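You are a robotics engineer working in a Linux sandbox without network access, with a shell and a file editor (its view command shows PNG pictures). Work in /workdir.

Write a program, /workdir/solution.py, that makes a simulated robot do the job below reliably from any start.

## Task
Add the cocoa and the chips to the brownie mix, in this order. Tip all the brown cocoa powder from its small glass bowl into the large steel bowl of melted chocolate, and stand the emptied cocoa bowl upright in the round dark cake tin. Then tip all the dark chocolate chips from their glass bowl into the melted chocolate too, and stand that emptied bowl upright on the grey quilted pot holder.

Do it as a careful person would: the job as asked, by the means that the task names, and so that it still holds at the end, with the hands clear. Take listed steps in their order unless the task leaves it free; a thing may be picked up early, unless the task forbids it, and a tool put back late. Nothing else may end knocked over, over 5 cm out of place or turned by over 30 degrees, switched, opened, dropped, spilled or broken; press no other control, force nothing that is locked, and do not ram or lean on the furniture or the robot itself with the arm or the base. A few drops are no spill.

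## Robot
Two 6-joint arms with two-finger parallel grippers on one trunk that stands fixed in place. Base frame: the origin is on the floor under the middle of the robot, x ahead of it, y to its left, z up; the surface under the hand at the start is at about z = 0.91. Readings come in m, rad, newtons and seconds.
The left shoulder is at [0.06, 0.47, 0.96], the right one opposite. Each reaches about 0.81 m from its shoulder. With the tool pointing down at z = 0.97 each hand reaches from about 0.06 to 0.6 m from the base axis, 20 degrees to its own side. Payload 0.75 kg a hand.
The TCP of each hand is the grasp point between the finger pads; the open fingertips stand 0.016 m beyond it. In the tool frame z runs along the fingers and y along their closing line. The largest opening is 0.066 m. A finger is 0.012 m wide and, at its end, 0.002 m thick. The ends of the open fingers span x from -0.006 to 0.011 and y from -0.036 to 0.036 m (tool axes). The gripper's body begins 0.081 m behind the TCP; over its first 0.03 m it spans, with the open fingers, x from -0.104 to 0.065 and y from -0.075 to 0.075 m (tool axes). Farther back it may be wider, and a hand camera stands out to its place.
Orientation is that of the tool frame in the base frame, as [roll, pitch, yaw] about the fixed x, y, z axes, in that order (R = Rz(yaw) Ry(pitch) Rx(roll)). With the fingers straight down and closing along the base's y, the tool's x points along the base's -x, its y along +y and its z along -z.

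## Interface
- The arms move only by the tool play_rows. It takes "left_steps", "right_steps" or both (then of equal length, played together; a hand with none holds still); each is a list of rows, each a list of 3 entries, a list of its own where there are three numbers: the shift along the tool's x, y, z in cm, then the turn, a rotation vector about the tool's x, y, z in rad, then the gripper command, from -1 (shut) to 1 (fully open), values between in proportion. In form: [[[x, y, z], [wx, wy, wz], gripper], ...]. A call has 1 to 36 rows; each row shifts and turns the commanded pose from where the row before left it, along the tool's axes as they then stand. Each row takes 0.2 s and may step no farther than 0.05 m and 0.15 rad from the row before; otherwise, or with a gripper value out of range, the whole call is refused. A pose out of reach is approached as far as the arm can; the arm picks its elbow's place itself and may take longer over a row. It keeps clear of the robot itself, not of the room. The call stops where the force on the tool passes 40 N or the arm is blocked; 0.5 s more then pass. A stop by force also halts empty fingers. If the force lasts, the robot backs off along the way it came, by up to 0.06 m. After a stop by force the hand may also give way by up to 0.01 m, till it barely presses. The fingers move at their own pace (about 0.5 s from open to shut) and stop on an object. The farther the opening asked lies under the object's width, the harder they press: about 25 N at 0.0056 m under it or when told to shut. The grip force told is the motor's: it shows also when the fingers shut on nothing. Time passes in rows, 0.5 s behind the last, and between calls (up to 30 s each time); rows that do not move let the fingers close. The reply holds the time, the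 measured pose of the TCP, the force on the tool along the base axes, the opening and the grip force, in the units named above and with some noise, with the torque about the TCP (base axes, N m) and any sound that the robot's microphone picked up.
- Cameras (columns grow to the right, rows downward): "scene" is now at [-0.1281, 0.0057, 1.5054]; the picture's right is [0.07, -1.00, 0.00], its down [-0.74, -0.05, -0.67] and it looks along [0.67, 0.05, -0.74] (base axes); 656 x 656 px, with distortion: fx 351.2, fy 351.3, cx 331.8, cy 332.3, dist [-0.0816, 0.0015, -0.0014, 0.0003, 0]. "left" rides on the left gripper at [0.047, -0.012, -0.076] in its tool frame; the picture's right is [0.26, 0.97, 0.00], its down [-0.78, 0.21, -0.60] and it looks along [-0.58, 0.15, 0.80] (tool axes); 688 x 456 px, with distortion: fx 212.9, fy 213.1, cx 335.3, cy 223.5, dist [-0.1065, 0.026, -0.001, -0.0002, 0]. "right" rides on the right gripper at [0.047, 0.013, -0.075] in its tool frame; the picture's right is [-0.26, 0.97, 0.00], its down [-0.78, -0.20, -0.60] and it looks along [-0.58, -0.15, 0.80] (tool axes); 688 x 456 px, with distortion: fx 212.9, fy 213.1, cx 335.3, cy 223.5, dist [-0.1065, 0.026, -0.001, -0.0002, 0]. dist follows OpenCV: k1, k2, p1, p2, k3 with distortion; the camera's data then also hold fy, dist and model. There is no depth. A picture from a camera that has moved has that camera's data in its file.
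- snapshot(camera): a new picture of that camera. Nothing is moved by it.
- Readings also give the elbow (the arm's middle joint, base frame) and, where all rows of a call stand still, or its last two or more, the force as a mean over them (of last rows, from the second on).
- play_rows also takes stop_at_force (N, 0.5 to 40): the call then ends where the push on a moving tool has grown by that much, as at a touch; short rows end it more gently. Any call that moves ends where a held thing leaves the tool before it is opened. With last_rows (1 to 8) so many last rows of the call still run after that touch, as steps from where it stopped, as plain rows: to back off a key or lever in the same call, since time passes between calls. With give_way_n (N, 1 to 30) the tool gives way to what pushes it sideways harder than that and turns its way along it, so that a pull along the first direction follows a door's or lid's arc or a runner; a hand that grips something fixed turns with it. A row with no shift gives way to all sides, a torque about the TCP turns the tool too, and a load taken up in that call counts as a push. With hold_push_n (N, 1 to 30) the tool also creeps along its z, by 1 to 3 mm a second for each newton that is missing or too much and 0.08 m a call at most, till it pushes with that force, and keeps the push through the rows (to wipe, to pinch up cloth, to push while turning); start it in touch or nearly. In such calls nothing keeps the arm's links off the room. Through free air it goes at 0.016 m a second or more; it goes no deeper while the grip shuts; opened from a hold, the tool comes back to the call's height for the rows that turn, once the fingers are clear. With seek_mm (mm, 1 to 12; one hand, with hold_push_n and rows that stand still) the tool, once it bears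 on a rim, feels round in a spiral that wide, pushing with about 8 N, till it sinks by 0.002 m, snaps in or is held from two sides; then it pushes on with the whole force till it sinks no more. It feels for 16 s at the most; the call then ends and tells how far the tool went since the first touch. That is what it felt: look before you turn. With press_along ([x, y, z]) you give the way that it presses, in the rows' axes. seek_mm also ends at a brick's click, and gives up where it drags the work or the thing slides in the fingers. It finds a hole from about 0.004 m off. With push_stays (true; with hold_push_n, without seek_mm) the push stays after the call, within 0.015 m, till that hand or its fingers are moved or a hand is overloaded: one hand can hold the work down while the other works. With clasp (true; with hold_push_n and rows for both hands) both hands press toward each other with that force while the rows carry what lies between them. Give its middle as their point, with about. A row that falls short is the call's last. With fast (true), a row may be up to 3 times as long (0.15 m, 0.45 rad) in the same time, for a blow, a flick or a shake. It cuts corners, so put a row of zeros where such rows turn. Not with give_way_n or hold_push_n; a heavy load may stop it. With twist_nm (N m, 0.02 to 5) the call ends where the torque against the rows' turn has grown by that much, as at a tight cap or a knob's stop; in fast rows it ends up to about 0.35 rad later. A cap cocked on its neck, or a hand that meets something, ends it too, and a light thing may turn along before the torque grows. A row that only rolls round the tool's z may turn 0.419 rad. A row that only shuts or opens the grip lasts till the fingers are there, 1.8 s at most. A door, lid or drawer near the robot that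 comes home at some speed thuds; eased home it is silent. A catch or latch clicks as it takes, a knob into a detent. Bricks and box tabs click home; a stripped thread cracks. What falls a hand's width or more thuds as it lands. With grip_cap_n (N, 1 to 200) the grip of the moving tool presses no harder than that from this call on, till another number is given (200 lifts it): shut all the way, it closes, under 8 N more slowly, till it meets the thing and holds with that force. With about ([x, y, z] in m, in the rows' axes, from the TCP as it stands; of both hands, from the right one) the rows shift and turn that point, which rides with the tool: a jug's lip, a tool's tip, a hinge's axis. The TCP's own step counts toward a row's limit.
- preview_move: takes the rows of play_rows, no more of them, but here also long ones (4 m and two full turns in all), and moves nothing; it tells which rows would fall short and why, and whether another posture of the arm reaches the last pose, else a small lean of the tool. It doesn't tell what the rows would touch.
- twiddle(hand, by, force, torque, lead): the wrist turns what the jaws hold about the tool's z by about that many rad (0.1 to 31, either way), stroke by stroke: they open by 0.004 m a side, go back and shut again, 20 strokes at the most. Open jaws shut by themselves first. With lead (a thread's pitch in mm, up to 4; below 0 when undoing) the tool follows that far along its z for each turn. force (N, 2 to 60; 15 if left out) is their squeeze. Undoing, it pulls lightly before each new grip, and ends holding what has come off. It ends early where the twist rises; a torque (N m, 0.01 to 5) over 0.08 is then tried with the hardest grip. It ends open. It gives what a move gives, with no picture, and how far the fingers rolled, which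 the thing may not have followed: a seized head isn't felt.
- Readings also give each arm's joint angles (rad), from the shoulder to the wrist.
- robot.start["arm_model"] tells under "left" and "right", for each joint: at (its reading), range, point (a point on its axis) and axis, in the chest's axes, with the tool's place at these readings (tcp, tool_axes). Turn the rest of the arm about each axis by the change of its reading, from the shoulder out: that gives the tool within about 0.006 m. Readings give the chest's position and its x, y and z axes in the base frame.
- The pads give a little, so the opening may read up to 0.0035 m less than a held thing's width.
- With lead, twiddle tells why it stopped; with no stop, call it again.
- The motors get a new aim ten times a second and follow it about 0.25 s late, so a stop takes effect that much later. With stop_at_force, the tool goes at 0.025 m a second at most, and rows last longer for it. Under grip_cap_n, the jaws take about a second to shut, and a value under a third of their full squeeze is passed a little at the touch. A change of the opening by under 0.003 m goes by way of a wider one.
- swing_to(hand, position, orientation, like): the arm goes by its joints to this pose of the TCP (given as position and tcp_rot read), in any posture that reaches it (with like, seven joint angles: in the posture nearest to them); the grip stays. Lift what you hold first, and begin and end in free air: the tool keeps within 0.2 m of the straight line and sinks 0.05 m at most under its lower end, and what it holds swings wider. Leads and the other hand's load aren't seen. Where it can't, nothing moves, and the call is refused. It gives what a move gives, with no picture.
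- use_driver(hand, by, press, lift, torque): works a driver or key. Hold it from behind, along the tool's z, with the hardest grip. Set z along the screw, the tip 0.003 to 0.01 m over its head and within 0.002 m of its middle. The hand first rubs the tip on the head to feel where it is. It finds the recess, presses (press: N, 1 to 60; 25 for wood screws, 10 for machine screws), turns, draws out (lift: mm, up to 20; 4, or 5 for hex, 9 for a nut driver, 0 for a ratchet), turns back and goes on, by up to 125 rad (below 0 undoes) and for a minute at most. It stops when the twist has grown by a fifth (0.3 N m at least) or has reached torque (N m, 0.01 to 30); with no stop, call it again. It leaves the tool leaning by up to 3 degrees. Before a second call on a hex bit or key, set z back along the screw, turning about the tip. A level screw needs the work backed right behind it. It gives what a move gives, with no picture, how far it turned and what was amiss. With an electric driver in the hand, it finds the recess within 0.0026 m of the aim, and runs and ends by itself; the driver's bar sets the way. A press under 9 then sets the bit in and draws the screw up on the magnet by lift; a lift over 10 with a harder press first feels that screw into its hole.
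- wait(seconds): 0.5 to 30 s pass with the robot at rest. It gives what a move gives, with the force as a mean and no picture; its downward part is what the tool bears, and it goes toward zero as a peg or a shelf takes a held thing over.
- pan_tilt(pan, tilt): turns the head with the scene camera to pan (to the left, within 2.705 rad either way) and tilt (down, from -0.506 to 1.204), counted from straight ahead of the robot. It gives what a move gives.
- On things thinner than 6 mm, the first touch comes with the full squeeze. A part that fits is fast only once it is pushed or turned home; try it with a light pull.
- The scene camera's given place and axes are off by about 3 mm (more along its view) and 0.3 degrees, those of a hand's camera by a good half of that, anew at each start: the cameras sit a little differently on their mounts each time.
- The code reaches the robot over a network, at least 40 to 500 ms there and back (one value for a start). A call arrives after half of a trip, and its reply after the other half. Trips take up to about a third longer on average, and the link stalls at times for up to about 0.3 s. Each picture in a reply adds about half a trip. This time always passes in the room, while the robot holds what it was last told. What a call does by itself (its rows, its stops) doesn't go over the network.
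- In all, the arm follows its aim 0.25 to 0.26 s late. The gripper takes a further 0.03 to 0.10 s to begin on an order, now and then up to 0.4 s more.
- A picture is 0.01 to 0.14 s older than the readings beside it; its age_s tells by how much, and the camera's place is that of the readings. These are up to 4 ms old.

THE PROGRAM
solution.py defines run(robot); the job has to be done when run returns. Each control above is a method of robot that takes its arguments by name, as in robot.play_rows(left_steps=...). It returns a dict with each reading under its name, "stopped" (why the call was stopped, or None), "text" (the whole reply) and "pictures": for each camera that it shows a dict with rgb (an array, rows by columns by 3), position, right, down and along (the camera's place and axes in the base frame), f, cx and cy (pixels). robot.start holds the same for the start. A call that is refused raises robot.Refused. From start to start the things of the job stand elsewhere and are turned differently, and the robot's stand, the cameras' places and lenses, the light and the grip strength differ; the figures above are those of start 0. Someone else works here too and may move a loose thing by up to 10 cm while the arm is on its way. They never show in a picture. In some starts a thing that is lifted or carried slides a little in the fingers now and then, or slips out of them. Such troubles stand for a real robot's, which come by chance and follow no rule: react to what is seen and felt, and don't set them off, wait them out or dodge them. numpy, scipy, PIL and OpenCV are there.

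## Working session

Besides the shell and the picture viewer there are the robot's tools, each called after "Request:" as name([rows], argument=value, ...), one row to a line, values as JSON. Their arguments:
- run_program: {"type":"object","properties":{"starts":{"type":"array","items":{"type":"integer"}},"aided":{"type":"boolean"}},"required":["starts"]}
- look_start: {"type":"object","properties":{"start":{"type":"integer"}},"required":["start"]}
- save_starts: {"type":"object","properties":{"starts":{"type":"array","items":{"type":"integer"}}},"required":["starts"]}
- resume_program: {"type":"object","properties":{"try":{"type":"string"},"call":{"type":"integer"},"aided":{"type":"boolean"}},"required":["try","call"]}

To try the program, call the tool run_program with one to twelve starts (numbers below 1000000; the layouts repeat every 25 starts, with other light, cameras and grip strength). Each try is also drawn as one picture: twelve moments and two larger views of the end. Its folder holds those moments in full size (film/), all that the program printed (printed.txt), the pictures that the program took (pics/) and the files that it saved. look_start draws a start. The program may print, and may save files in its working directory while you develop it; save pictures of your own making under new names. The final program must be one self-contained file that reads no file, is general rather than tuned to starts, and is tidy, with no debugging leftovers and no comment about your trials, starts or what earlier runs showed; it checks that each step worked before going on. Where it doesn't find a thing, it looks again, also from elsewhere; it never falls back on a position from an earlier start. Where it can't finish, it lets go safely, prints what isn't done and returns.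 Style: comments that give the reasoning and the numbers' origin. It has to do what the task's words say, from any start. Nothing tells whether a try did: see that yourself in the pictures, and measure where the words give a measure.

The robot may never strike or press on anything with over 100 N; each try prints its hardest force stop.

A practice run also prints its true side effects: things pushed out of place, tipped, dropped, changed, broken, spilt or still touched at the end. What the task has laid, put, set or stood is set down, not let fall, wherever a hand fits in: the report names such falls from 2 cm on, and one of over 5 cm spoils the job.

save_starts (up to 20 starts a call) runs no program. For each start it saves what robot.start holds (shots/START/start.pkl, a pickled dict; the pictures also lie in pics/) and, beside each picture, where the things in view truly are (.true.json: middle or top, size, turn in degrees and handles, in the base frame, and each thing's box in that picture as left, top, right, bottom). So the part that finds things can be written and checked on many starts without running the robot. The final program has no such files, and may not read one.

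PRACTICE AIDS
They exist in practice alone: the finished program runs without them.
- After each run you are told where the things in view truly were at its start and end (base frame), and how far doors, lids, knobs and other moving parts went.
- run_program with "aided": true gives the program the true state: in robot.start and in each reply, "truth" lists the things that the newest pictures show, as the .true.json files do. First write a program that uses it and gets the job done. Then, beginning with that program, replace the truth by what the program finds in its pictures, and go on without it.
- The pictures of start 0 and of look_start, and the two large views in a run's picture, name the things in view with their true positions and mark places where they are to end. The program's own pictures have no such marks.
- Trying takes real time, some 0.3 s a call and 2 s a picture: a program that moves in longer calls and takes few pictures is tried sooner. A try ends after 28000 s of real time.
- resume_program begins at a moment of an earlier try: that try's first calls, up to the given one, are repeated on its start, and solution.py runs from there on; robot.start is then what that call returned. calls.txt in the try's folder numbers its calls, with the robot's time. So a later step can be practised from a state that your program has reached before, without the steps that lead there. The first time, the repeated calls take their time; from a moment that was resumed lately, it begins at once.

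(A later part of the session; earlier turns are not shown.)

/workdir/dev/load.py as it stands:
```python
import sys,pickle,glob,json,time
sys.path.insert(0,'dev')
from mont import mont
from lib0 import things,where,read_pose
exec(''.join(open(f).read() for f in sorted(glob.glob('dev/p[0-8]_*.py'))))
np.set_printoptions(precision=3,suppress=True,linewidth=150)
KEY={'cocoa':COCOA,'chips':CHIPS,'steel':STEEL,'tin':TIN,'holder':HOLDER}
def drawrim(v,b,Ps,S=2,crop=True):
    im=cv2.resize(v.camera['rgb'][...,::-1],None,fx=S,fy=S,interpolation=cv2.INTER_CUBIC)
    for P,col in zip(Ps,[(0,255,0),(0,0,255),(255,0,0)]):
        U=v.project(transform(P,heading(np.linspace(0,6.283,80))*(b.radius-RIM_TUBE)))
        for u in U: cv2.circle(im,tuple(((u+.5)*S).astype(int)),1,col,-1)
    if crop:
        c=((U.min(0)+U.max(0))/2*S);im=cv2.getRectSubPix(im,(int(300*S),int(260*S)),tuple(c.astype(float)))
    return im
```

```bash
cd /workdir; cat dev/p4_job.py; cat dev/p9_log.py
```

```text
# ---------------------------------------------------------------- the job

# The steel bowl is the tallest thing on the way. The arm sags by up to 25 mm as it moves
# and reads up to 10 mm wrong, so whatever is told to stay above this level clears it.
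SAFE_Z = COUNTER_Z + STEEL.height + 0.05
PINCH_DEPTH = 0.008                 # TCP under the rim: the fingertips stay above the contents

# The pour, in degrees. The contents begin to run at a tilt of about 80. LIP is the angle
# round the rim from the fingers to the lowest spot: pouring sideways reaches farthest, and
# rolling the hand on top later on keeps it clear of the steel bowl. MOUTH is the angle from
# the arm's direction to the way the mouth faces: it keeps the wrist bent and within its range.
POUR_TILT = (0, 55, 80, 105, 125, 160)
POUR_LIP = (95, 103, 128, 158, 172, 178)
POUR_MOUTH = (95, 106, 118, 127, 130, 130)
CARRY_TILT = 20
READY_TILT = 55                     # nothing runs out yet
EMPTY_TILT = 128                    # all that is loose has run out
FULL_TILT = 148                     # the floor overhangs, even if the wrist sags by 10


class Kitchen:
    """Where the things stand, by the head camera."""

    def __init__(self, robot):
        self.robot = robot
        self.places = {}

    def spot(self, *things, area=COUNTER_AREA):
        """Note where a new picture shows the things, and return those that it does not show."""
        view = View(self.robot.snapshot(camera="scene")["pictures"]["scene"])
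        missing = []
        for thing in things:
            place, outline, colour = view.match(thing, area)
            print("DBG spot", thing.name, place, round(outline, 2), round(colour, 2))
            # In plain view the things show over 0.44 of their outline and 0.7 of their colour.
            if outline > 0.35 and colour > 0.3:
                self.places[thing] = place
            else:
                missing.append(thing)
        return missing

    def find(self, *things, area=COUNTER_AREA):
        """Spot the things, turning the head to the counter's ends and middle if need be."""
        pans = [0.3, -0.3, 0.0]
        while things := self.spot(*things, area=area):
            if not pans:
                raise Trouble(f"the {things[0].name} is not to be seen")
            self.robot.pan_tilt(pan=pans.pop(0), tilt=0.75)


class Errand:
    """One arm empties one glass bowl into the steel bowl and stands it on its target."""

    def __init__(self, kitchen, arm, bowl, target, floor_height):
        self.kitchen, self.arm, self.bowl, self.target = kitchen, arm, bowl, target
        self.floor_z = COUNTER_Z + floor_height
        self.emptied = self.put_away = self.regripped = False
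        self.origin = None          # place and azimuth of the last pick-up
        # The tool in the bowl's frame: fingers along the wall, one on either side of it.
        along = -np.cos(WALL_LEAN) * Z - np.sin(WALL_LEAN) * X
        across = arm.side * Y
        self.pinch = pose(np.column_stack([across, np.cross(along, across), along]),
                          (bowl.radius - RIM_TUBE) * X + PINCH_DEPTH * along)
        self.hold = self.pinch      # the same, as last measured in the hand
        # The glass from rim to foot, in shares of its radius and height.
        self.hull = np.array([bowl.radius * wide * spoke - bowl.height * deep * Z
                              for spoke in heading(np.radians(np.arange(0, 360, 15)))
                              for wide, deep in ((1, 0), (0.9, 0.4), (0.75, 0.75), (0.45, 1))])

    @property
    def sought(self):
        """The bowl as the cameras look for it: once empty, it has no colour of its own."""
        if self.emptied:
            return replace(self.bowl, tolerance=(np.inf,) * 3,
                           height=self.bowl.height + self.floor_z - COUNTER_Z)
        return self.bowl

    @property
    def held(self):
        """Pose of the bowl in the hand, by the arm's readings."""
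        return self.arm.tool @ np.linalg.inv(self.hold)

    @property
    def tilt(self):
        return np.degrees(angle_between(self.held[:3, 2], Z))

    # ---- poses

    def upright(self, foot, azimuth):
        """Pose of the bowl with its foot there and the pinched spot towards the azimuth."""
        return pose(turn(azimuth * Z), foot + (self.bowl.height - RIM_TUBE) * Z)

    def carried(self, place, azimuth, foot_z=SAFE_Z):
        """Tool pose with the bowl over a place, leaning to the shoulder if it is too far."""
        bowl = self.upright(np.append(place[:2], foot_z), azimuth)
        axis = unit(np.cross(place - self.arm.shoulder, Z))
        for lean in np.radians(np.arange(30)):           # the bowl rights itself from this
            tool = pose(turn(lean * axis) @ bowl[:3, :3], bowl[:3, 3]) @ self.hold
            if not self.arm.shortfall(tool):
                break
        return self.arm.drawn_into_reach(tool)

    def pouring(self, tilt):
        """Tool pose with the bowl tilted over the middle of the steel bowl, as low as is safe."""
        arm, steel = self.arm, self.kitchen.places[STEEL]
        lip, mouth = (arm.side * np.radians(np.interp(tilt, POUR_TILT, column))
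                      for column in (POUR_LIP, POUR_MOUTH))
        facing = bearing(steel - arm.shoulder) - mouth
        rotation = turn(facing * Z) @ turn(np.radians(tilt) * Y) @ turn(-lip * Z)
        # What slides over the lip lands about 15 mm ahead of it.
        centre = steel - 0.015 * heading(facing) - self.bowl.radius * rotation @ heading(lip)
        bowl = pose(rotation, centre)
        tool = bowl @ self.hold
        lowest = min(transform(bowl, self.hull)[:, 2].min(), transform(tool, HAND_HULL)[:, 2].min())
        return shifted(tool, (SAFE_Z - lowest) * Z)

    def best_azimuth(self, foot):
        """Side to hold a bowl that stands there by: the shoulder's, unless it is cramped."""
        nearest = bearing(self.arm.shoulder - foot)

        def merit(swing):
            tool = self.upright(foot, nearest + swing) @ self.hold
            points = transform(tool, HAND_HULL)
            room = 0.03                                  # more than this is no better
            for thing in (STEEL, TIN):
                offsets = points - self.kitchen.places[thing]
                beside = np.hypot(offsets[:, 0], offsets[:, 1]) - thing.radius
                room = min(room, np.maximum(beside, offsets[:, 2] - thing.height).min())
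            return room - self.arm.shortfall(tool) - 0.005 * abs(swing)

        return nearest + max(np.radians(np.arange(-60, 61, 5)), key=merit)

    def clear_of_steel(self, place):
        """The nearest place where the bowl can go up and down past the steel bowl's wide rim."""
        steel = self.kitchen.places[STEEL]
        gap = np.linalg.norm(place - steel) - STEEL.radius - self.bowl.radius
        return place + max(0.02 - gap, 0) * unit(place - steel)

    # ---- steps

    def withdraw(self):
        """Take the open hand out along the fingers, up, and out of the head camera's way."""
        arm = self.arm
        if arm.opening == 0:
            arm.set_opening(0.022)
        if arm.aim[2, 3] < SAFE_Z:
            clear = shifted(arm.aim, -0.05 * arm.aim[:3, 2])
            clear_above = shifted(clear, max(SAFE_Z + 0.02 - clear[2, 3], 0) * Z)
            arm.move(clear, arm.drawn_into_reach(clear_above), step=0.02)

    def hover_over_bowl(self):
        """Bring the hand camera over the bowl, following it if it was moved; return the sight."""
        arm, place = self.arm, self.kitchen.places[self.sought]
        for _ in range(4):
            azimuth = self.best_azimuth(place)
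            rim = self.upright(place, azimuth)
            grasp = rim @ self.pinch
            above = shifted(grasp, rim[:3, 3] + 0.17 * Z - transform(grasp, arm.lens))
            arm.move(arm.drawn_into_reach(above))
            view = arm.look()
            seen, outline, colour = view.match(self.sought, area_about(place, 0.22))
            print("DBG above", seen, outline, colour, np.degrees(azimuth))
            if outline < 0.3 or colour < 0.3:
                break
            if np.linalg.norm(seen - place) < 0.03:
                return view, self.upright(seen, azimuth), arm.tool
            place = seen
        raise Setback(f"the hand camera does not show the {self.bowl.name}")

    def pick_up(self):
        arm, bowl = self.arm, self.bowl
        self.hold = self.pinch
        arm.opening = 0.04
        sights = [self.hover_over_bowl()]
        guess = sights[0][1]
        rim, score = fit_rim(bowl, sights, 0.007, 0.02)
        print("DBG fit1", rim[:3, 3], np.degrees(rim[:2, 2]), score)
        grasp = pose(guess[:3, :3], rim[:3, 3]) @ self.pinch
        arm.move(*(shifted(grasp, -back * grasp[:3, 2]) for back in (0.08, 0.04)), step=0.025)
        sights.append((arm.look(), guess, arm.tool))
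        rim, score = fit_rim(bowl, sights, 0.007, 0.05)
        print("DBG fit2", rim[:3, 3], np.degrees(rim[:2, 2]), score)
        if score < 0.3:
            raise Setback(f"the {bowl.name} is no longer under the hand")
        grasp = rim @ self.pinch
        # Friction halts the sinking hand 4 mm short.
        arm.move(*(shifted(grasp, -back * grasp[:3, 2]) for back in (0.03, -0.004)), step=0.012)
        arm.look()  # DBG
        arm.set_opening(0)
        if not arm.holds_glass or arm.reading("width") > 0.008:
            self.withdraw()
            raise Setback("the fingers did not close on the rim alone")
        place = self.clear_of_steel(np.append(rim[:2, 3], COUNTER_Z))
        self.origin = place, bearing(guess[:3, 0])
        arm.move(self.carried(*self.origin, COUNTER_Z + 0.02), self.carried(*self.origin), step=0.025)
        if not self.sits_firmly(arm.look()) and not self.regripped:
            self.regripped = True
            self.set_down(*self.origin, COUNTER_Z)
            raise Setback("the rim does not sit well between the fingers")

    def sits_firmly(self, view):
        """Follow a slide of the bowl in the fingers; tell whether they still have a good hold."""
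        tool, foot = self.arm.tool, -self.bowl.height * Z
        rim, score = fit_rim(self.bowl, [(view, self.held, tool)],
                             (0.003, 0.001, 0.004), (0.05, 0.08, 0.03))
        hold = np.linalg.inv(rim) @ tool
        slide = np.linalg.norm(transform(rim, foot) - transform(self.held, foot))
        print("DBG hold", round(score, 2), "slide", round(slide * 1e3), "depth", round(-hold[2, 3] * 1e3))
        if score > 0.3 and slide > 0.02:
            self.hold = hold
        return score > 0.25 and hold[2, 3] < 0.006

    def tilt_through(self, *goals, stride=20):
        """Tilt the bowl over the steel bowl from goal to goal, by at most stride degrees a row."""
        arm = self.arm
        tilts = [max(self.tilt, CARRY_TILT)]
        for goal in goals:
            tilts += list(np.linspace(tilts[-1], goal, 2 + int(abs(goal - tilts[-1]) / stride))[1:])
        stretch = np.clip(arm.shortfall(self.pouring(90)) - 0.04, 0, 0.02)
        arm.move(*(arm.drawn_into_reach(self.pouring(tilt), stretch * (tilt > READY_TILT))
                   for tilt in tilts))

    def step_back_and_find(self, thing):
        self.arm.move(self.carried(*self.origin))
        self.kitchen.find(thing)

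    def pour(self):
        arm, kitchen = self.arm, self.kitchen
        for _ in range(3):
            aimed_at = kitchen.places[STEEL]
            self.tilt_through(READY_TILT)
            if kitchen.spot(STEEL):
                self.step_back_and_find(STEEL)
                self.tilt_through(READY_TILT)
            if np.linalg.norm(kitchen.places[STEEL] - aimed_at) < 0.03:
                break
        if arm.shortfall(self.pouring(90)) > 0.125:
            raise Trouble("the steel bowl is too far away to pour into")
        self.tilt_through(EMPTY_TILT, stride=2.4)
        arm.look()  # DBG
        self.tilt_through(FULL_TILT, FULL_TILT - 8, FULL_TILT, FULL_TILT - 8, FULL_TILT)
        self.emptied = True

    def hover_over_target(self):
        """Bring the bowl over its target, following that if it was moved; return its place."""
        arm, target = self.arm, self.target
        self.rise()
        for _ in range(4):
            place = self.kitchen.places[target]
            azimuth = self.best_azimuth(np.append(place[:2], self.floor_z))
            arm.move(self.carried(place, azimuth))
            view = arm.look()
            self.sits_firmly(view)
            if view.remains(self.bowl, self.held) > 0.06:
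                self.emptied = False
                raise Setback(f"something is left in the {self.bowl.name}")
            seen, outline, colour = view.match(target, area_about(place, 0.26))
            print("DBG target", place, seen, outline, colour, np.degrees(azimuth))
            if outline < 0.22 or colour < 0.5:
                self.step_back_and_find(target)
                continue
            self.kitchen.places[target] = seen
            if np.linalg.norm(seen - place) < 0.035:
                return seen, azimuth
        raise Setback(f"the hand camera does not show the {target.name}")

    def set_down(self, place, azimuth, floor_z):
        arm = self.arm

        def gap():
            return transform(self.held, self.hull)[:, 2].min() - floor_z

        way = [self.carried(place, azimuth, z) for z in np.linspace(SAFE_Z, floor_z + 0.035, 8)]
        arm.move(*way)
        for _ in range(4):
            before = gap()
            arm.try_move(shifted(way[-1], -0.06 * Z), step=0.004, stop_at_force=5)
            print("DBG touch", round(gap() * 1e3), (arm.reply["stopped"] or "")[:18])
            if gap() > 0.007:
                arm.try_move(shifted(way[-1], -0.032 * Z), step=0.004)
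            elif before - gap() < 0.003:
                break
        arm.look()  # DBG
        if gap() > 0.02:
            raise Setback(f"the {self.bowl.name} met something on its way down")
        self.withdraw()

    def rise(self):
        """Bring the held bowl upright and up to where it can be carried anywhere."""
        if self.tilt > READY_TILT:
            self.tilt_through(CARRY_TILT)
        elif self.arm.aim[2, 3] < SAFE_Z:
            self.arm.move(self.carried(self.held[:3, 3], bearing(self.held[:3, 0])), step=0.02)

    def stand_on_target(self):
        place, azimuth = self.hover_over_target()
        if self.target is TIN:
            place = place - 0.01 * heading(azimuth)
        self.set_down(self.clear_of_steel(place), azimuth, self.floor_z)
        view = self.arm.look()
        area = area_about(place, 0.26)
        (bowl, outline, _), (target, _, _) = view.match(self.sought, area), view.match(self.target, area)
        print("DBG stands", bowl, outline, target)
        self.put_away = outline > 0.38 and np.linalg.norm(bowl - target) < 0.05

    def attempt(self):
        """Do what is still to be done, from whatever state the last attempt has left."""
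        arm, kitchen = self.arm, self.kitchen
        if not arm.holds_glass:
            self.withdraw()
            if arm.aim is not arm.home:
                arm.move(arm.home)
            if self.emptied:
                kitchen.find(STEEL, self.target)
                target = kitchen.places[self.target]
                kitchen.find(self.sought, area=area_about((target + self.origin[0]) / 2, 0.32))
                self.put_away = np.linalg.norm(kitchen.places[self.sought] - target) < 0.05
                if self.put_away:
                    return
            else:
                kitchen.find(STEEL, self.target, self.bowl)
            self.pick_up()
        if not self.emptied:
            self.rise()
            self.pour()
        self.stand_on_target()

    def run(self):
        for _ in range(6):
            try:
                self.attempt()
            except Setback as setback:
                print(f"Setback with the {self.bowl.name}: {setback}")
            if self.put_away:
                return
        raise Trouble(f"too many setbacks with the {self.bowl.name}")

    def leave(self):
        """End with the hand empty and clear; a bowl still in it goes back where it stood."""
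        arm = self.arm
        try:
            if arm.holds_glass:
                self.rise()
                self.set_down(*self.origin, COUNTER_Z)
            self.withdraw()
            arm.move(arm.home)
        except Setback as setback:
            print(f"The {arm.name} arm stays where it is: {setback}")


def run(robot):
    kitchen = Kitchen(robot)
    # The tin's floor is 4 mm thick.
    errands = (Errand(kitchen, Arm(robot, "right"), COCOA, TIN, 0.004),
               Errand(kitchen, Arm(robot, "left"), CHIPS, HOLDER, HOLDER.height))
    for errand in errands:
        try:
            errand.run()
        except (Trouble, robot.Refused) as trouble:
            print(f"Giving up: {trouble}")
            break
        finally:
            errand.leave()
    robot.snapshot(camera="scene")  # DBG
    for errand in errands:
        if not errand.emptied:
            print(f"Not done: the {errand.bowl.name} is not emptied into the steel bowl")
        if not errand.put_away:
            print(f"Not done: the {errand.bowl.name} does not stand at the {errand.target.name}")



# development wrapper: records every call
_run = run
_print = print
def print(*a):
    with open('dbg.txt', 'a') as f: _print(*a, file=f)
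    if not str(a[0]).startswith('DBG'): _print(*a)
def run(robot):
    import pickle
    np.set_printoptions(precision=3, suppress=True, linewidth=200)
    log = [('start', {}, robot.start)]
    class Proxy:
        start = robot.start
        Refused = robot.Refused
        def __getattr__(self, n):
            def f(**kw):
                r = getattr(robot, n)(**kw)
                log.append((n, kw, r))
                return r
            return f
    try:
        _run(Proxy())
    finally:
        pickle.dump(log, open('log.pkl', 'wb'))
```

```bash
cd /workdir; for s in 25 26 27 28; do echo == $s; ls runs/016_start$s; cat runs/016_start$s/calls.txt | cut -c1-200 | head -30; cat runs/016_start$s/printed.txt; done
```

```text
== 25
calls.txt
dbg.txt
film
film.png
log.pkl
pics
printed.txt
solution.py
1 0.1 s snapshot
2 4.6 s play_rows
3 4.8 s snapshot
4 6.4 s play_rows
5 6.5 s snapshot
6 8.9 s play_rows
7 9.1 s snapshot
8 11.0 s play_rows
9 11.2 s snapshot
10 12.7 s play_rows
11 14.9 s play_rows
12 15.1 s snapshot
13 18.7 s play_rows
14 18.8 s snapshot
15 29.7 s play_rows
16 33.5 s play_rows
17 35.8 s play_rows
18 37.3 s play_rows
19 45.2 s play_rows
20 53.0 s play_rows
21 53.9 s play_rows
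22 55.4 s play_rows
23 55.6 s snapshot
24 57.1 s play_rows
25 59.4 s play_rows
26 63.2 s play_rows
27 63.4 s snapshot
mode {'off': {'cocoa bowl': (0.1, 0), 'chips bowl': (0.1, 0), 'cake tin': (-0.1, 0), 'pot holder': (-0.1, 0)}}
Giving up: the controller broke the call off; the robot may have moved
Not done: the cocoa bowl is not emptied into the steel bowl
Not done: the cocoa bowl does not stand at the cake tin
Not done: the chips bowl is not emptied into the steel bowl
Not done: the chips bowl does not stand at the pot holder
== 26
calls.txt
dbg.txt
film
film.png
log.pkl
pics
printed.txt
solution.py
1 0.1 s snapshot
2 4.6 s play_rows
3 4.9 s snapshot
4 6.5 s play_rows
5 6.7 s snapshot
6 9.3 s play_rows
7 9.5 s snapshot
8 11.7 s play_rows
9 11.9 s snapshot
10 13.5 s play_rows
11 15.8 s play_rows
12 15.9 s snapshot
13 19.7 s play_rows
14 19.9 s snapshot
15 31.1 s play_rows
16 34.9 s play_rows
17 37.2 s play_rows
18 38.7 s play_rows
19 46.6 s play_rows
20 54.5 s play_rows
21 56.6 s play_rows
22 58.0 s play_rows
23 58.1 s snapshot
24 59.7 s play_rows
25 61.8 s play_rows
26 65.2 s play_rows
27 65.4 s snapshot
mode {'off': {'cocoa bowl': (-0.1, 0), 'chips bowl': (-0.1, 0), 'cake tin': (0, -0.1), 'pot holder': (0, 0.1)}}
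Giving up: the controller broke the call off; the robot may have moved
Not done: the cocoa bowl is not emptied into the steel bowl
Not done: the cocoa bowl does not stand at the cake tin
Not done: the chips bowl is not emptied into the steel bowl
Not done: the chips bowl does not stand at the pot holder
== 27
calls.txt
dbg.txt
film
film.png
log.pkl
pics
printed.txt
solution.py
1 0.1 s snapshot
2 4.9 s play_rows
3 5.0 s snapshot
4 6.6 s play_rows
5 10.6 s play_rows
6 10.8 s snapshot
7 15.3 s play_rows
8 15.4 s snapshot
9 17.8 s play_rows
10 18.0 s snapshot
11 20.0 s play_rows
12 20.1 s snapshot
13 21.6 s play_rows
14 23.9 s play_rows
15 24.0 s snapshot
16 28.0 s play_rows
17 28.1 s snapshot
18 37.4 s play_rows
19 38.6 s play_rows
20 46.4 s play_rows
21 53.9 s play_rows
22 55.2 s play_rows
23 55.4 s snapshot
24 56.9 s play_rows
25 59.1 s play_rows
26 63.0 s play_rows
27 63.1 s snapshot
mode {'off': {'cocoa bowl': (0, 0.1), 'chips bowl': (0, -0.1), 'cake tin': (0.1, 0), 'pot holder': (0.1, 0)}}
Setback with the cocoa bowl: the hand camera does not show the cocoa bowl
Giving up: the controller broke the call off; the robot may have moved
Not done: the cocoa bowl is not emptied into the steel bowl
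Not done: the cocoa bowl does not stand at the cake tin
Not done: the chips bowl is not emptied into the steel bowl
Not done: the chips bowl does not stand at the pot holder
== 28
calls.txt
dbg.txt
film
film.png
log.pkl
pics
printed.txt
solution.py
1 0.3 s snapshot
2 5.2 s play_rows
3 5.7 s snapshot
4 7.8 s play_rows
5 8.4 s snapshot
6 11.6 s play_rows
7 12.2 s snapshot
8 15.0 s play_rows
9 15.5 s snapshot
10 17.6 s play_rows
11 20.2 s play_rows
12 20.8 s snapshot
13 25.6 s play_rows
14 26.1 s snapshot
15 34.0 s play_rows
16 34.5 s snapshot
17 37.5 s play_rows
18 43.6 s play_rows
19 46.3 s play_rows
20 46.9 s snapshot
21 49.6 s play_rows
22 50.1 s snapshot
23 53.3 s play_rows
24 57.0 s play_rows
25 58.7 s play_rows
26 59.2 s snapshot
27 61.4 s play_rows
28 63.9 s play_rows
29 64.4 s snapshot
30 68.8 s play_rows
mode {'off': {'cocoa bowl': (0, -0.1), 'chips bowl': (0, 0.1), 'cake tin': (0, 0.1), 'pot holder': (0, -0.1)}}
```

```bash
cd /workdir; cat dev/p2_vision.py; cat dev/inject.py dev/mk_inject.py; cat dev/show.py
```

```text
# ---------------------------------------------------------------- seeing

CELL = 0.002                        # of the top views: about a pixel of the head camera
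COUNTER_AREA = ((0.10, 0.95), (-0.80, 0.80))    # all that the arms reach, and a margin


def blur(image, sigma):
    return cv2.GaussianBlur(image, (0, 0), sigma)


def correlate(image, kernel):
    return cv2.filter2D(image.astype(np.float32), -1, kernel.astype(np.float32),
                        borderType=cv2.BORDER_CONSTANT)


def area_about(centre, half):
    return [(c - half, c + half) for c in centre[:2]]


def grid(area, z):
    x, y = np.meshgrid(*(np.arange(*span, CELL) for span in area), indexing="ij")
    return np.stack([x, y, np.full_like(x, z)], axis=-1)


def edge_distance(radius, corner, yaw=0.0):
    """Kernel with each cell's signed distance from a rounded square (or a circle)."""
    cells = int(radius * (1 if corner == radius else 1.35) / CELL) + 5
    u, v = np.mgrid[-cells:cells + 1, -cells:cells + 1] * CELL
    c, s = np.cos(yaw), np.sin(yaw)
    a, b = np.abs(c * u + s * v) - radius + corner, np.abs(c * v - s * u) - radius + corner
    return np.hypot(np.maximum(a, 0), np.maximum(b, 0)) - corner


class View:
    """One picture, with the geometry of its camera."""

    def __init__(self, picture):
        self.camera = picture
        self.position = np.asarray(picture["position"], float)
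        self.axes = np.array([picture[key] for key in ("right", "down", "along")], float)
        # Logarithms turn exposure and colour cast into offsets; the 8 tames dark grain.
        self.log_rgb = np.log(picture["rgb"].astype(np.float32) + 8)

    def project(self, points):
        """Pixels of points; those behind or far beside the lens fall outside the picture."""
        cam = self.camera
        local = (points - self.position) @ self.axes.T
        depth = np.maximum(local[..., 2], 0.3 * np.linalg.norm(local[..., :2], axis=-1) + 1e-6)
        x, y = local[..., 0] / depth, local[..., 1] / depth
        k1, k2, p1, p2, k3 = cam["dist"]
        r2 = x * x + y * y
        gain = 1 + r2 * (k1 + r2 * (k2 + r2 * k3))
        u = x * gain + 2 * p1 * x * y + p2 * (r2 + 2 * x * x)
        v = y * gain + p1 * (r2 + 2 * y * y) + 2 * p2 * x * y
        return np.stack([cam["cx"] + cam["f"] * u, cam["cy"] + cam["fy"] * v], axis=-1)

    def sample(self, image, points):
        """The image's values at a 2-D array of points; zero outside the picture."""
        return cv2.remap(image, self.project(points).astype(np.float32), None, cv2.INTER_LINEAR)

    def colours(self, points):
        """Brightness, redness and blueness of each pixel, relative to the wooden counter.

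        The wood is the yellowest third of what shows at these points. Colours measured
        against it hardly change with the light or the camera.
        """
        seen = self.sample(self.log_rgb, points).reshape(-1, 3)
        yellow = np.exp(seen[:, 1]) - np.exp(seen[:, 2])
        if yellow.max() > 0:
            seen = seen[yellow >= np.percentile(yellow[yellow > 0], 70)]
        red, green, blue = cv2.split(self.log_rgb - np.median(seen, axis=0))
        return cv2.merge([green, red - green, blue - green])

    def match(self, thing, area):
        """Best place for the thing on the counter, and the shares of outline and colour seen.

        The picture is laid on the level plane of the thing's upper edge, where that edge
        has its true shape and size. An edge counts by its direction, not by its contrast,
        so glass is found like steel, and a hidden part only costs its share.
        """
        colours = self.colours(grid(area, COUNTER_Z))
        places = grid(area, COUNTER_Z + thing.height - RIM_TUBE)
        top = blur(self.sample(colours, places), 0.7) * np.float32([1, 2, 2])
        in_picture = cv2.erode(self.sample(np.ones_like(colours), places), np.ones((7, 7)))
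        du, dv = np.gradient(top, axis=(0, 1)) * in_picture
        uu, uv, vv = (blur((a * b).sum(axis=2), 0.8) for a, b in ((du, du), (du, dv), (dv, dv)))
        strength = uu + vv + 0.04 ** 2          # the wood's grain stays under 0.04 a cell
        outline = np.full(strength.shape, -1.0)
        for yaw in [0] if thing.corner == thing.radius else np.radians(np.arange(0, 90, 3)):
            distance = edge_distance(thing.radius, thing.corner, yaw) + RIM_TUBE
            weight = np.exp(-0.5 * (distance / CELL) ** 2)
            weight /= weight.sum()
            twice = 2 * np.arctan2(*np.gradient(distance)[::-1])
            outline = np.maximum(outline, correlate((uu - vv) / strength, weight * np.cos(twice))
                                 + correlate(2 * uv / strength, weight * np.sin(twice)))

        patch = blur(self.sample(colours, grid(area, COUNTER_Z + thing.patch_height)), 1.5)
        disc = edge_distance(thing.patch_radius, thing.patch_radius) < 0
        colour = correlate(thing.has_colour(patch), disc / disc.sum())
        best = np.unravel_index(np.argmax(outline * (0.2 + colour)), outline.shape)
        return np.append(places[best][:2], COUNTER_Z), outline[best], colour[best]

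    def remains(self, bowl, frame):
        """Share of a held bowl's floor that has the colour of its contents."""
        colours = blur(self.colours(grid(area_about(frame[:3, 3], 0.26), COUNTER_Z)), 1.5)
        # 30 mm square, set off by 6 mm from the side where the inner finger hides the floor.
        floor = transform(frame, grid(area_about(-0.006 * X, 0.015), 0.009 - bowl.height))
        return bowl.has_colour(self.sample(colours, floor)).mean()

    def rim_scores(self, bowl, centres, rotations, pixels):
        """For many poses of a glass bowl: how well the picture shows its rim there.

        The rim is a thin tube. Its sharp edge is the one towards the air: the outer one
        where the wall is seen from inside, else the inner one. The glass beside that
        edge is darker than the background.
        """
        spokes = heading(np.linspace(0, 2 * np.pi, 96, endpoint=False))
        outward = spokes @ rotations.transpose(0, 2, 1)
        mouth = rotations[:, None, :, 2]
        points = centres[:, None] + (bowl.radius - RIM_TUBE) * outward
        rays = points - self.position
        wall = outward * np.cos(WALL_LEAN) - mouth * np.sin(WALL_LEAN)
        to_air = unit(np.cross(rays, np.cross(mouth, outward)))
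        to_air *= np.sign((wall * rays).sum(axis=-1, keepdims=True))
        step = pixels * np.linalg.norm(rays, axis=-1, keepdims=True) / self.camera["f"]
        image = blur(self.log_rgb[..., 1], 0.6 * pixels)
        air, glass = (self.sample(image, points + to_air * (RIM_TUBE + side * step))
                      for side in (1, -1))
        return np.maximum(np.tanh((air - glass) / 0.35), 0).mean(axis=1)


def fit_rim(bowl, sights, shift_spread, turn_spread):
    """Pose of a glass bowl as the last sight shows it, and the share of its rim seen there.

    A sight is (view, guessed pose of the bowl, pose of the tool). All guesses get the same
    shift and the same turn about the TCP, with the given spreads in tool axes. A cloud of
    these is narrowed round its best members while the pictures go from blurred to sharp.
    Straying from the guess costs a little, which settles what the pictures leave open.
    """
    random = np.random.default_rng(0)
    cloud = random.normal(size=(2000, 6))
    for pixels in np.geomspace(3.5, 1.0, 16):
        cost = 0.003 * (cloud ** 2).sum(axis=1)
        for view, guess, tool in sights:
            axes, tcp = tool[:3, :3], tool[:3, 3]
            turns = turn(cloud[:, 3:] * turn_spread @ axes.T)
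            centres = tcp + turns @ (guess[:3, 3] - tcp) + cloud[:, :3] * shift_spread @ axes.T
            rotations = turns @ guess[:3, :3]
            scores = view.rim_scores(bowl, centres, rotations, pixels)
            cost -= scores
        order = np.argsort(cost)
        elite = cloud[order[:40]]
        cloud = random.multivariate_normal(elite.mean(axis=0), 1.5 * np.cov(elite.T), 400)
    return pose(rotations[order[0]], centres[order[0]]), scores[order[0]]


# development only: falsifies the program's own perception to exercise its recovery paths
_run2 = run
def run(robot):
    key = [round(float(v), 3) for v in robot.start["pictures"]["scene"]["position"]]
    mode = min(MODES, key=lambda m: np.abs(np.subtract(m[0], key)).sum())[1]
    print("mode", mode)
    spot = Kitchen.spot
    offs = dict(mode.get('off', {}))
    def spot2(self, *things, **kw):
        m = spot(self, *things, **kw)
        for t in things:
            if t.name in offs and t not in m:
                self.places[t] = self.places[t] + [*offs.pop(t.name), 0]
        if things == (STEEL,) and mode.pop('hide', 0): return [STEEL]
        if len(things) == 3 and mode.pop('pan', 0): return list(things)
        return m
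    Kitchen.spot = spot2
    if mode.get('regrip'):
        sf = Errand.sits_firmly
        Errand.sits_firmly = lambda s, v: sf(s, v) and False
    if mode.get('remains'):
        rm = View.remains; seen = set()
        def rm2(s, b, f):
            r = rm(s, b, f) if b in seen else 1; seen.add(b); return r
        View.remains = rm2
    if mode.get('misplace'):
        sd = Errand.set_down
        def sd2(s, p, a, f):
            if s.bowl is CHIPS and 'misplace' in mode: p = p + [*mode.pop('misplace'), 0]
            sd(s, p, a, f)
        Errand.set_down = sd2
    if mode.get('trouble'):
        po = Errand.pour
        def po2(s):
            if s.bowl is CHIPS: s.tilt_through(READY_TILT); raise Trouble('test')
            po(s)
        Errand.pour = po2
    if mode.get('miss'):
        global fit_rim
        fr = fit_rim; done = set()
        def fr2(b, sights, *a):
            r, sc = fr(b, sights, *a)
            if len(sights) == 2 and b not in done:
                done.add(b); r = shifted(r, 0.05 * r[:3, 0])
            return r, sc
        fit_rim = fr2
    _run2(robot)
import pickle,glob
def mk(M):
    modes=[([round(float(v),3) for v in pickle.load(open(f'shots/{s}/start.pkl','rb'))['pictures']['scene']['position']],m) for s,m in M.items()]
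    open('solution.py','w').write(''.join(open(f).read() for f in sorted(glob.glob('dev/p[0-9]_*.py')))+f'MODES={modes!r}\n'+open('dev/inject.py').read())
exec(open('dev/load.py').read())
log=pickle.load(open(sys.argv[1]+'/log.pkl','rb'))
lo,hi=(int(sys.argv[2]),int(sys.argv[3])) if len(sys.argv)>2 else (0,999)
cmd={h:read_pose(log[0][2],h) for h in('left','right')};h='right';t=0
for i,(n,kw,r) in enumerate(log):
    s=''
    if n=='play_rows':
        h='left' if 'left_steps' in kw else 'right'
        for d,w,g in kw[h+'_steps']: cmd[h]=cmd[h]@pose(turn(w),np.array(d)/100)
        M=read_pose(r,h)
        s=f"{h[0]} {len(kw[h+'_steps'])}r dt {r['t']-t:.1f} {M[:3,3]} e{((M[:3,3]-cmd[h][:3,3])*1e3).round()} F{r[h+'_force']} w{r[h+'_width']}";t=r['t']
        if r['stopped']: cmd[h]=M;s+=' '+r['stopped'][:70]
        s+=' '.join(f'{k}={v}' for k,v in r.items() if not k.startswith(('left','right','chest','head')) and k not in ('t','text','truth','pictures','stopped'))
    else:
        s=n+' '+str(kw)
        for o in things(r):
            if ('cocoa' if h=='right' else 'chips') in o['name']: s+=f" {o['centre']} tilt {o['tilt']}"
    if lo<=i<=hi: print(i,s)
```

```bash
cd /workdir; for s in 25 26 27 28 29 30 31 32 33 34 35 36; do echo == $s; python3 dev/show.py runs/016_start$s 11 22 | cut -c1-170 | grep -v snapshot; done
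```

```text
== 25
11 r 8r dt 2.2 [ 0.337 -0.247  1.099] e[  1.   1. -14.] F[-0.9, -0.5, -11.5] w0.0029
13 r 13r dt 3.8 [0.366 0.03  1.12 ] e[-0. -1. -9.] F[-10.1, -10.1, -5.1] w0.0029
15 r 16r dt 11.0 [ 0.23  -0.143  1.177] e[-106.  105.  186.] F[15.5, 8.1, 2.7] w0.0029
16 r 16r dt 3.8 [ 0.18  -0.109  1.172] e[-156.  139.  241.] F[14.0, 9.0, 2.0] w0.0029
17 r 8r dt 2.3 [ 0.196 -0.127  1.181] e[-139.  121.  221.] F[-9.4, -4.9, -8.3] w0.0029
18 r 8r dt 1.5 [ 0.194 -0.123  1.18 ] e[-142.  125.  249.] F[-1.0, 1.8, -2.5] w0.0029 stopped in row 4 (right hand): the force on the tool changed by as mucstopped in row
19 r 36r dt 7.9 [ 0.266 -0.183  1.072] e[2. 1. 1.] F[9.4, 5.8, 4.2] w0.0029
20 r 36r dt 7.8 [ 0.334 -0.244  0.957] e[ 0.  2. -5.] F[12.9, 7.9, -0.2] w0.0029
21 r 1r dt 0.9 [ 0.337 -0.245  0.955] e[ 1.  4. -4.] F[11.3, 9.7, -0.6] w0.0029
22 r 8r dt 1.5 [ 0.337 -0.245  0.952] e[ 2.  4. 21.] F[-0.2, -1.5, -1.9] w0.0031 stopped in row 4 (right hand): the force on the tool changed by as mucstopped in row 4 (r
== 26
11 r 8r dt 2.3 [ 0.357 -0.33   1.102] e[  1.   1. -10.] F[-1.2, 0.7, -9.3] w0.0031
13 r 14r dt 3.9 [ 0.422 -0.007  1.123] e[ 0. -0. -6.] F[-7.3, -5.5, -3.3] w0.0029
15 r 17r dt 11.4 [ 0.225 -0.205  1.18 ] e[-131.  126.  189.] F[11.6, 4.3, 2.1] w0.0029
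16 r 16r dt 3.8 [ 0.176 -0.168  1.176] e[-180.  162.  245.] F[11.9, 5.5, 2.8] w0.0029
17 r 8r dt 2.3 [ 0.192 -0.187  1.182] e[-164.  144.  223.] F[-9.5, -2.9, -7.2] w0.0029
18 r 8r dt 1.5 [ 0.19  -0.183  1.182] e[-166.  148.  250.] F[-0.1, 1.3, -1.4] w0.0029 stopped in row 4 (right hand): the force on the tool changed by as mucstopped in row
19 r 36r dt 7.9 [ 0.266 -0.249  1.083] e[1. 1. 3.] F[3.7, 1.6, 3.8] w0.0029
20 r 36r dt 7.9 [ 0.342 -0.314  0.976] e[ 0.  3. -3.] F[10.9, 4.2, 1.5] w0.0029
21 r 7r dt 2.1 [ 0.356 -0.325  0.961] e[-0.  6.  2.] F[5.2, 4.3, 7.9] w0.0029
22 r 8r dt 1.4 [ 0.356 -0.325  0.961] e[ 0.  6. 30.] F[-4.8, -1.7, -3.3] w0.0029 stopped in row 3 (right hand): the force on the tool changed by as mucstopped in row 3 (r
== 27
11 r 4r dt 2.2 [ 0.268 -0.32   0.954] e[ 1. -1.  4.] F[0.8, 0.3, 6.5] w0.0398
13 r 3r dt 1.6 [ 0.268 -0.321  0.953] e[ 1. -1.  3.] F[-0.4, -2.4, 4.2] w0.0029
14 r 8r dt 2.3 [ 0.264 -0.319  1.106] e[-1. -1. -6.] F[-3.5, -4.0, -10.9] w0.0029
16 r 15r dt 4.1 [ 0.368 -0.019  1.104] e[  5.   5. -25.] F[18.2, 15.9, 4.7] w0.0026
18 r 16r dt 9.4 [ 0.267 -0.284  1.234] e[  2.  34. 243.] F[-0.4, 2.3, -8.8] w0.0026
19 r 16r dt 1.2 [ 0.264 -0.284  1.236] e[ -1.  34. 305.] F[-3.4, -0.2, -1.0] w0.0026 stopped in row 2 (right hand): the force on the tool changed by as mucstopped in row 
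20 r 36r dt 7.8 [ 0.269 -0.302  1.089] e[ 5. -0. -4.] F[13.3, 2.4, 4.1] w0.0026
21 r 34r dt 7.5 [ 0.266 -0.318  0.956] e[ 2.  0. -3.] F[10.4, 4.9, 1.5] w0.0026
22 r 8r dt 1.3 [ 0.267 -0.318  0.952] e[ 3.  0. 21.] F[-1.2, 0.2, -5.4] w0.0026 stopped in row 4 (right hand): the force on the tool changed by as mucstopped in row 4 (ri
== 28
11 r 8r dt 2.6 [ 0.23  -0.325  1.108] e[-2. -2. -5.] F[-5.1, -5.1, -12.0] w0.0028
13 r 16r dt 5.4 [0.36  0.02  1.124] e[ 0.  1. -6.] F[4.2, 5.3, 5.5] w0.0028
15 r 32r dt 8.4 [ 0.435 -0.042  1.183] e[-1.  3. -2.] F[3.2, 2.4, 5.1] w0.003
17 r 9r dt 3.5 [ 0.446 -0.069  1.218] e[ 1.  3. -8.] F[-15.3, -9.2, -2.8] w0.003
18 r 25r dt 6.1 [ 0.322 -0.011  1.096] e[  3.   5. -27.] F[-1.2, -2.7, -11.2] w0.0026
19 r 8r dt 2.7 [ 0.506 -0.202  1.103] e[-3. -0. -4.] F[-15.8, -8.0, -9.7] w0.003
21 r 6r dt 3.3 [ 0.486 -0.266  1.095] e[  5.   4. -17.] F[21.0, 10.0, 6.8] w0.003
== 29
11 r 15r dt 4.0 [0.398 0.011 1.121] e[ 1. -1. -9.] F[-12.5, -11.9, -6.9] w0.0031
13 r 11r dt 3.3 [ 0.266 -0.323  1.108] e[ 6.  4. -5.] F[9.5, 6.2, 3.9] w0.0031
15 r 15r dt 4.1 [ 0.376 -0.018  1.103] e[  7.   4. -27.] F[19.5, 16.7, 3.6] w0.003
16 r 2r dt 1.0 [ 0.376 -0.018  1.103] e[  6.   4. -26.] F[19.1, 16.6, 4.3] w0.003
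18 r 17r dt 10.2 [ 0.31  -0.287  1.224] e[ 50.  40. 232.] F[4.0, 1.6, -7.4] w0.0033
19 r 16r dt 1.1 [ 0.306 -0.287  1.226] e[ 46.  40. 295.] F[-2.3, 0.9, 0.0] w0.0033 stopped in row 3 (right hand): the force on the tool changed by as mucstopped in row 3 
20 r 36r dt 7.9 [ 0.287 -0.308  1.082] e[ 5. -0. -5.] F[14.1, 1.3, 2.6] w0.0033
21 r 33r dt 7.3 [ 0.261 -0.324  0.962] e[1. 2. 2.] F[5.5, 1.6, 9.2] w0.003
22 r 8r dt 1.2 [ 0.262 -0.325  0.96 ] e[ 2.  2. 29.] F[-1.0, -0.7, -4.0] w0.003 stopped in row 3 (right hand): the force on the tool changed by as mucstopped in row 3 (ri
== 30
11 r 8r dt 2.8 [ 0.334 -0.347  0.995] e[ 0. -0.  4.] F[-0.1, -0.5, 5.6] w0.0031
12 r 16r dt 3.6 [ 0.333 -0.348  0.95 ] e[-0. -1. 19.] F[-5.0, -1.6, -4.9] w0.0031 stopped in row 14 (right hand): the force on the tool changed by as mustopped in row 14 
13 r 5r dt 1.2 [ 0.334 -0.348  0.95 ] e[-0. -0. 19.] F[-2.2, -1.3, -4.7] w0.0031 stopped in row 3 (right hand): the force on the tool changed by as mucstopped in row 3 (r
15 r 3r dt 1.8 [ 0.331 -0.349  0.95 ] e[-2. -1. -0.] F[-8.5, -3.9, -4.8] w0.0221
16 r 8r dt 2.3 [ 0.323 -0.352  1.08 ] e[ 2.  0. -6.] F[0.1, -1.1, -8.3] w0.0221
17 r 14r dt 3.5 [ 0.301 -0.469  1.159] e[0. 1. 1.] F[-9.8, 1.3, -11.7] w0.0221
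19 r 14r dt 4.4 [ 0.397 -0.279  1.063] e[-1. -4. -1.] F[-10.6, -6.2, -6.7] w0.0399
21 r 7r dt 2.7 [ 0.32  -0.351  0.999] e[ 1. -0.  6.] F[0.5, 2.4, 6.1] w0.0399
== 31
11 r 8r dt 2.4 [ 0.274 -0.375  1.107] e[-2. -1. -5.] F[-5.0, -2.7, -11.4] w0.0032
13 r 16r dt 4.6 [ 0.374 -0.062  1.107] e[  5.   4. -22.] F[18.8, 14.2, 3.0] w0.0032
15 r 17r dt 9.8 [ 0.253 -0.313  1.208] e[-23.  61. 217.] F[0.4, 2.7, -8.6] w0.0029
16 r 16r dt 1.4 [ 0.25  -0.312  1.209] e[-26.  62. 278.] F[-1.7, 0.6, -1.1] w0.0029 stopped in row 3 (right hand): the force on the tool changed by as mucstopped in row 3
17 r 36r dt 8.0 [ 0.268 -0.346  1.067] e[ 4. -0. -4.] F[14.7, 0.0, 4.8] w0.0029
18 r 29r dt 6.6 [ 0.277 -0.372  0.957] e[ 1.  2. -2.] F[11.7, 3.7, 3.9] w0.0029
19 r 8r dt 1.4 [ 0.278 -0.372  0.955] e[ 2.  2. 24.] F[3.5, 0.4, -3.9] w0.0028 stopped in row 3 (right hand): the force on the tool changed by as mucstopped in row 3 (rig
21 r 3r dt 2.0 [ 0.276 -0.372  0.955] e[-1. -0.  0.] F[9.0, 3.7, 3.5] w0.0219
22 r 8r dt 2.5 [ 0.263 -0.378  1.081] e[-3. -0. -5.] F[-1.1, 2.3, -9.2] w0.0219
== 32
11 r 13r dt 3.7 [ 0.428 -0.012  1.122] e[-1. -0. -8.] F[-14.0, -10.9, -7.5] w0.0029
13 r 16r dt 10.9 [ 0.264 -0.161  1.153] e[-121.  130.  162.] F[17.2, 8.1, 1.6] w0.0029
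14 r 16r dt 3.9 [ 0.216 -0.123  1.147] e[-170.  168.  216.] F[16.2, 9.7, 2.0] w0.0029
15 r 8r dt 2.2 [ 0.231 -0.142  1.155] e[-155.  149.  195.] F[-9.9, -4.6, -8.1] w0.0029
16 r 8r dt 1.7 [ 0.227 -0.135  1.154] e[-159.  156.  223.] F[-2.5, 0.9, -1.2] w0.0029 stopped in row 5 (right hand): the force on the tool changed by as mucstopped in row
17 r 36r dt 7.9 [ 0.304 -0.21   1.06 ] e[0. 1. 0.] F[8.1, 4.7, 4.9] w0.0029
18 r 36r dt 7.8 [ 0.383 -0.286  0.958] e[ 1.  1. -7.] F[15.6, 8.9, 0.6] w0.0029
19 r 2r dt 1.1 [ 0.387 -0.289  0.954] e[ 1.  2. -5.] F[14.1, 8.1, 1.2] w0.0029
20 r 8r dt 1.4 [ 0.388 -0.289  0.952] e[ 3.  2. 21.] F[4.3, 3.3, 1.4] w0.0029 stopped in row 4 (right hand): the force on the tool changed by as mucstopped in row 4 (righ
22 r 3r dt 2.5 [ 0.388 -0.288  0.953] e[0. 0. 0.] F[1.8, 1.0, 1.9] w0.0219
== 33
11 r 15r dt 4.2 [ 0.418 -0.022  1.125] e[-1. -1. -5.] F[4.7, 3.8, 5.8] w0.0028
13 r 17r dt 9.7 [ 0.289 -0.3    1.215] e[-29.  47. 224.] F[10.5, 2.4, -0.3] w0.0028
14 r 16r dt 1.2 [ 0.285 -0.301  1.216] e[-33.  47. 284.] F[-9.9, 0.3, -6.8] w0.0028 stopped in row 2 (right hand): the force on the tool changed by as mucstopped in row 2
15 r 36r dt 7.9 [ 0.308 -0.327  1.071] e[ 6. -0. -5.] F[15.1, 2.6, 3.1] w0.0028
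16 r 30r dt 6.7 [ 0.32  -0.348  0.955] e[ 3. -0. -4.] F[13.9, 5.0, 0.6] w0.0028
17 r 8r dt 1.4 [ 0.322 -0.348  0.953] e[ 4. -0. 22.] F[5.1, 1.7, 2.5] w0.0028 stopped in row 4 (right hand): the force on the tool changed by as mucstopped in row 4 (righ
19 r 3r dt 2.7 [ 0.322 -0.347  0.953] e[-0.  0.  0.] F[-3.1, 1.6, -0.6] w0.0216
20 r 8r dt 2.3 [ 0.307 -0.354  1.078] e[-3. -0. -8.] F[2.3, 0.7, -9.0] w0.0216
21 r 14r dt 3.5 [ 0.296 -0.469  1.158] e[-5.  0. -0.] F[-10.0, 1.2, -12.3] w0.0216
== 34
11 r 15r dt 4.2 [ 0.419 -0.014  1.125] e[-0. -0. -5.] F[3.2, 3.3, 5.2] w0.003
13 r 17r dt 9.4 [ 0.305 -0.298  1.207] e[-19.  38. 215.] F[16.1, 2.1, 2.2] w0.003
14 r 16r dt 3.7 [ 0.26  -0.26   1.213] e[-65.  77. 282.] F[15.5, 0.1, 2.3] w0.003
15 r 8r dt 2.2 [ 0.272 -0.278  1.216] e[-52.  59. 257.] F[-14.0, 0.9, -7.1] w0.003
16 r 8r dt 1.2 [ 0.272 -0.277  1.215] e[-53.  60. 284.] F[-4.6, 2.2, -2.2] w0.003 stopped in row 3 (right hand): the force on the tool changed by as mucstopped in row 3 (
17 r 36r dt 7.8 [ 0.306 -0.308  1.074] e[ 6.  1. -3.] F[14.8, 1.2, 3.1] w0.003
18 r 31r dt 6.7 [ 0.328 -0.335  0.959] e[ 4.  2. -1.] F[11.0, 4.3, 1.0] w0.003
19 r 8r dt 1.3 [ 0.329 -0.334  0.956] e[ 5.  3. 25.] F[3.4, 1.7, -1.9] w0.0031 stopped in row 4 (right hand): the force on the tool changed by as mucstopped in row 4 (rig
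21 r 3r dt 1.5 [ 0.328 -0.335  0.955] e[-1. -1. -0.] F[4.8, 2.1, -0.2] w0.0219
22 r 8r dt 2.2 [ 0.316 -0.34   1.079] e[-0.  0. -7.] F[3.0, 0.3, -7.5] w0.0219
== 35
11 r 15r dt 4.0 [0.365 0.022 1.125] e[ 3. -0. -4.] F[4.2, 3.4, 5.9] w0.003
13 r 17r dt 9.4 [ 0.278 -0.265  1.254] e[ 24.  30. 263.] F[-1.9, 1.3, -9.6] w0.003
14 r 16r dt 1.2 [ 0.274 -0.266  1.258] e[ 20.  29. 326.] F[-3.9, 1.3, -0.8] w0.003 stopped in row 3 (right hand): the force on the tool changed by as mucstopped in row 3 
15 r 36r dt 7.9 [ 0.27 -0.28  1.11] e[ 5. -1. -6.] F[14.4, 3.6, 4.8] w0.003
16 r 36r dt 7.8 [ 0.257 -0.294  0.971] e[ 1. -1. -4.] F[10.5, 6.5, 2.2] w0.003
17 r 4r dt 1.4 [ 0.256 -0.294  0.956] e[ 2.  0. -3.] F[12.1, 6.3, 2.1] w0.003
18 r 8r dt 1.2 [ 0.257 -0.294  0.954] e[ 2.  1. 22.] F[-0.3, 0.8, -4.4] w0.003 stopped in row 3 (right hand): the force on the tool changed by as mucstopped in row 3 (rig
20 r 3r dt 1.4 [ 0.257 -0.294  0.954] e[-0. -0.  0.] F[1.6, 2.0, 0.0] w0.0218
21 r 8r dt 2.2 [ 0.246 -0.304  1.082] e[-1. -1. -4.] F[-0.6, -1.1, -9.4] w0.0218
22 r 17r dt 4.0 [ 0.298 -0.47   1.156] e[-3. -1. -2.] F[-9.8, -0.1, -13.0] w0.0218
== 36
11 r 15r dt 3.8 [ 0.298 -0.47   1.155] e[-2. -1. -2.] F[-9.5, 1.1, -12.5] w0.022
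13 r 14r dt 4.4 [ 0.367 -0.301  1.068] e[ 1. -3.  4.] F[1.5, -0.4, 5.9] w0.04
15 r 7r dt 2.7 [ 0.3   -0.384  1.002] e[-0. -2.  5.] F[0.1, 2.2, 7.5] w0.04
17 r 4r dt 2.2 [ 0.308 -0.378  0.958] e[ 2. -2.  4.] F[2.1, -0.6, 7.1] w0.04
19 r 3r dt 1.8 [ 0.307 -0.378  0.958] e[ 1. -2.  4.] F[0.5, -0.8, 7.8] w0.0027
20 r 7r dt 2.2 [ 0.303 -0.375  1.108] e[-1. -2. -4.] F[-6.3, -1.2, -11.8] w0.0027
22 r 16r dt 4.4 [ 0.416 -0.02   1.126] e[-0. -0. -4.] F[4.0, 2.1, 6.5] w0.0029
```

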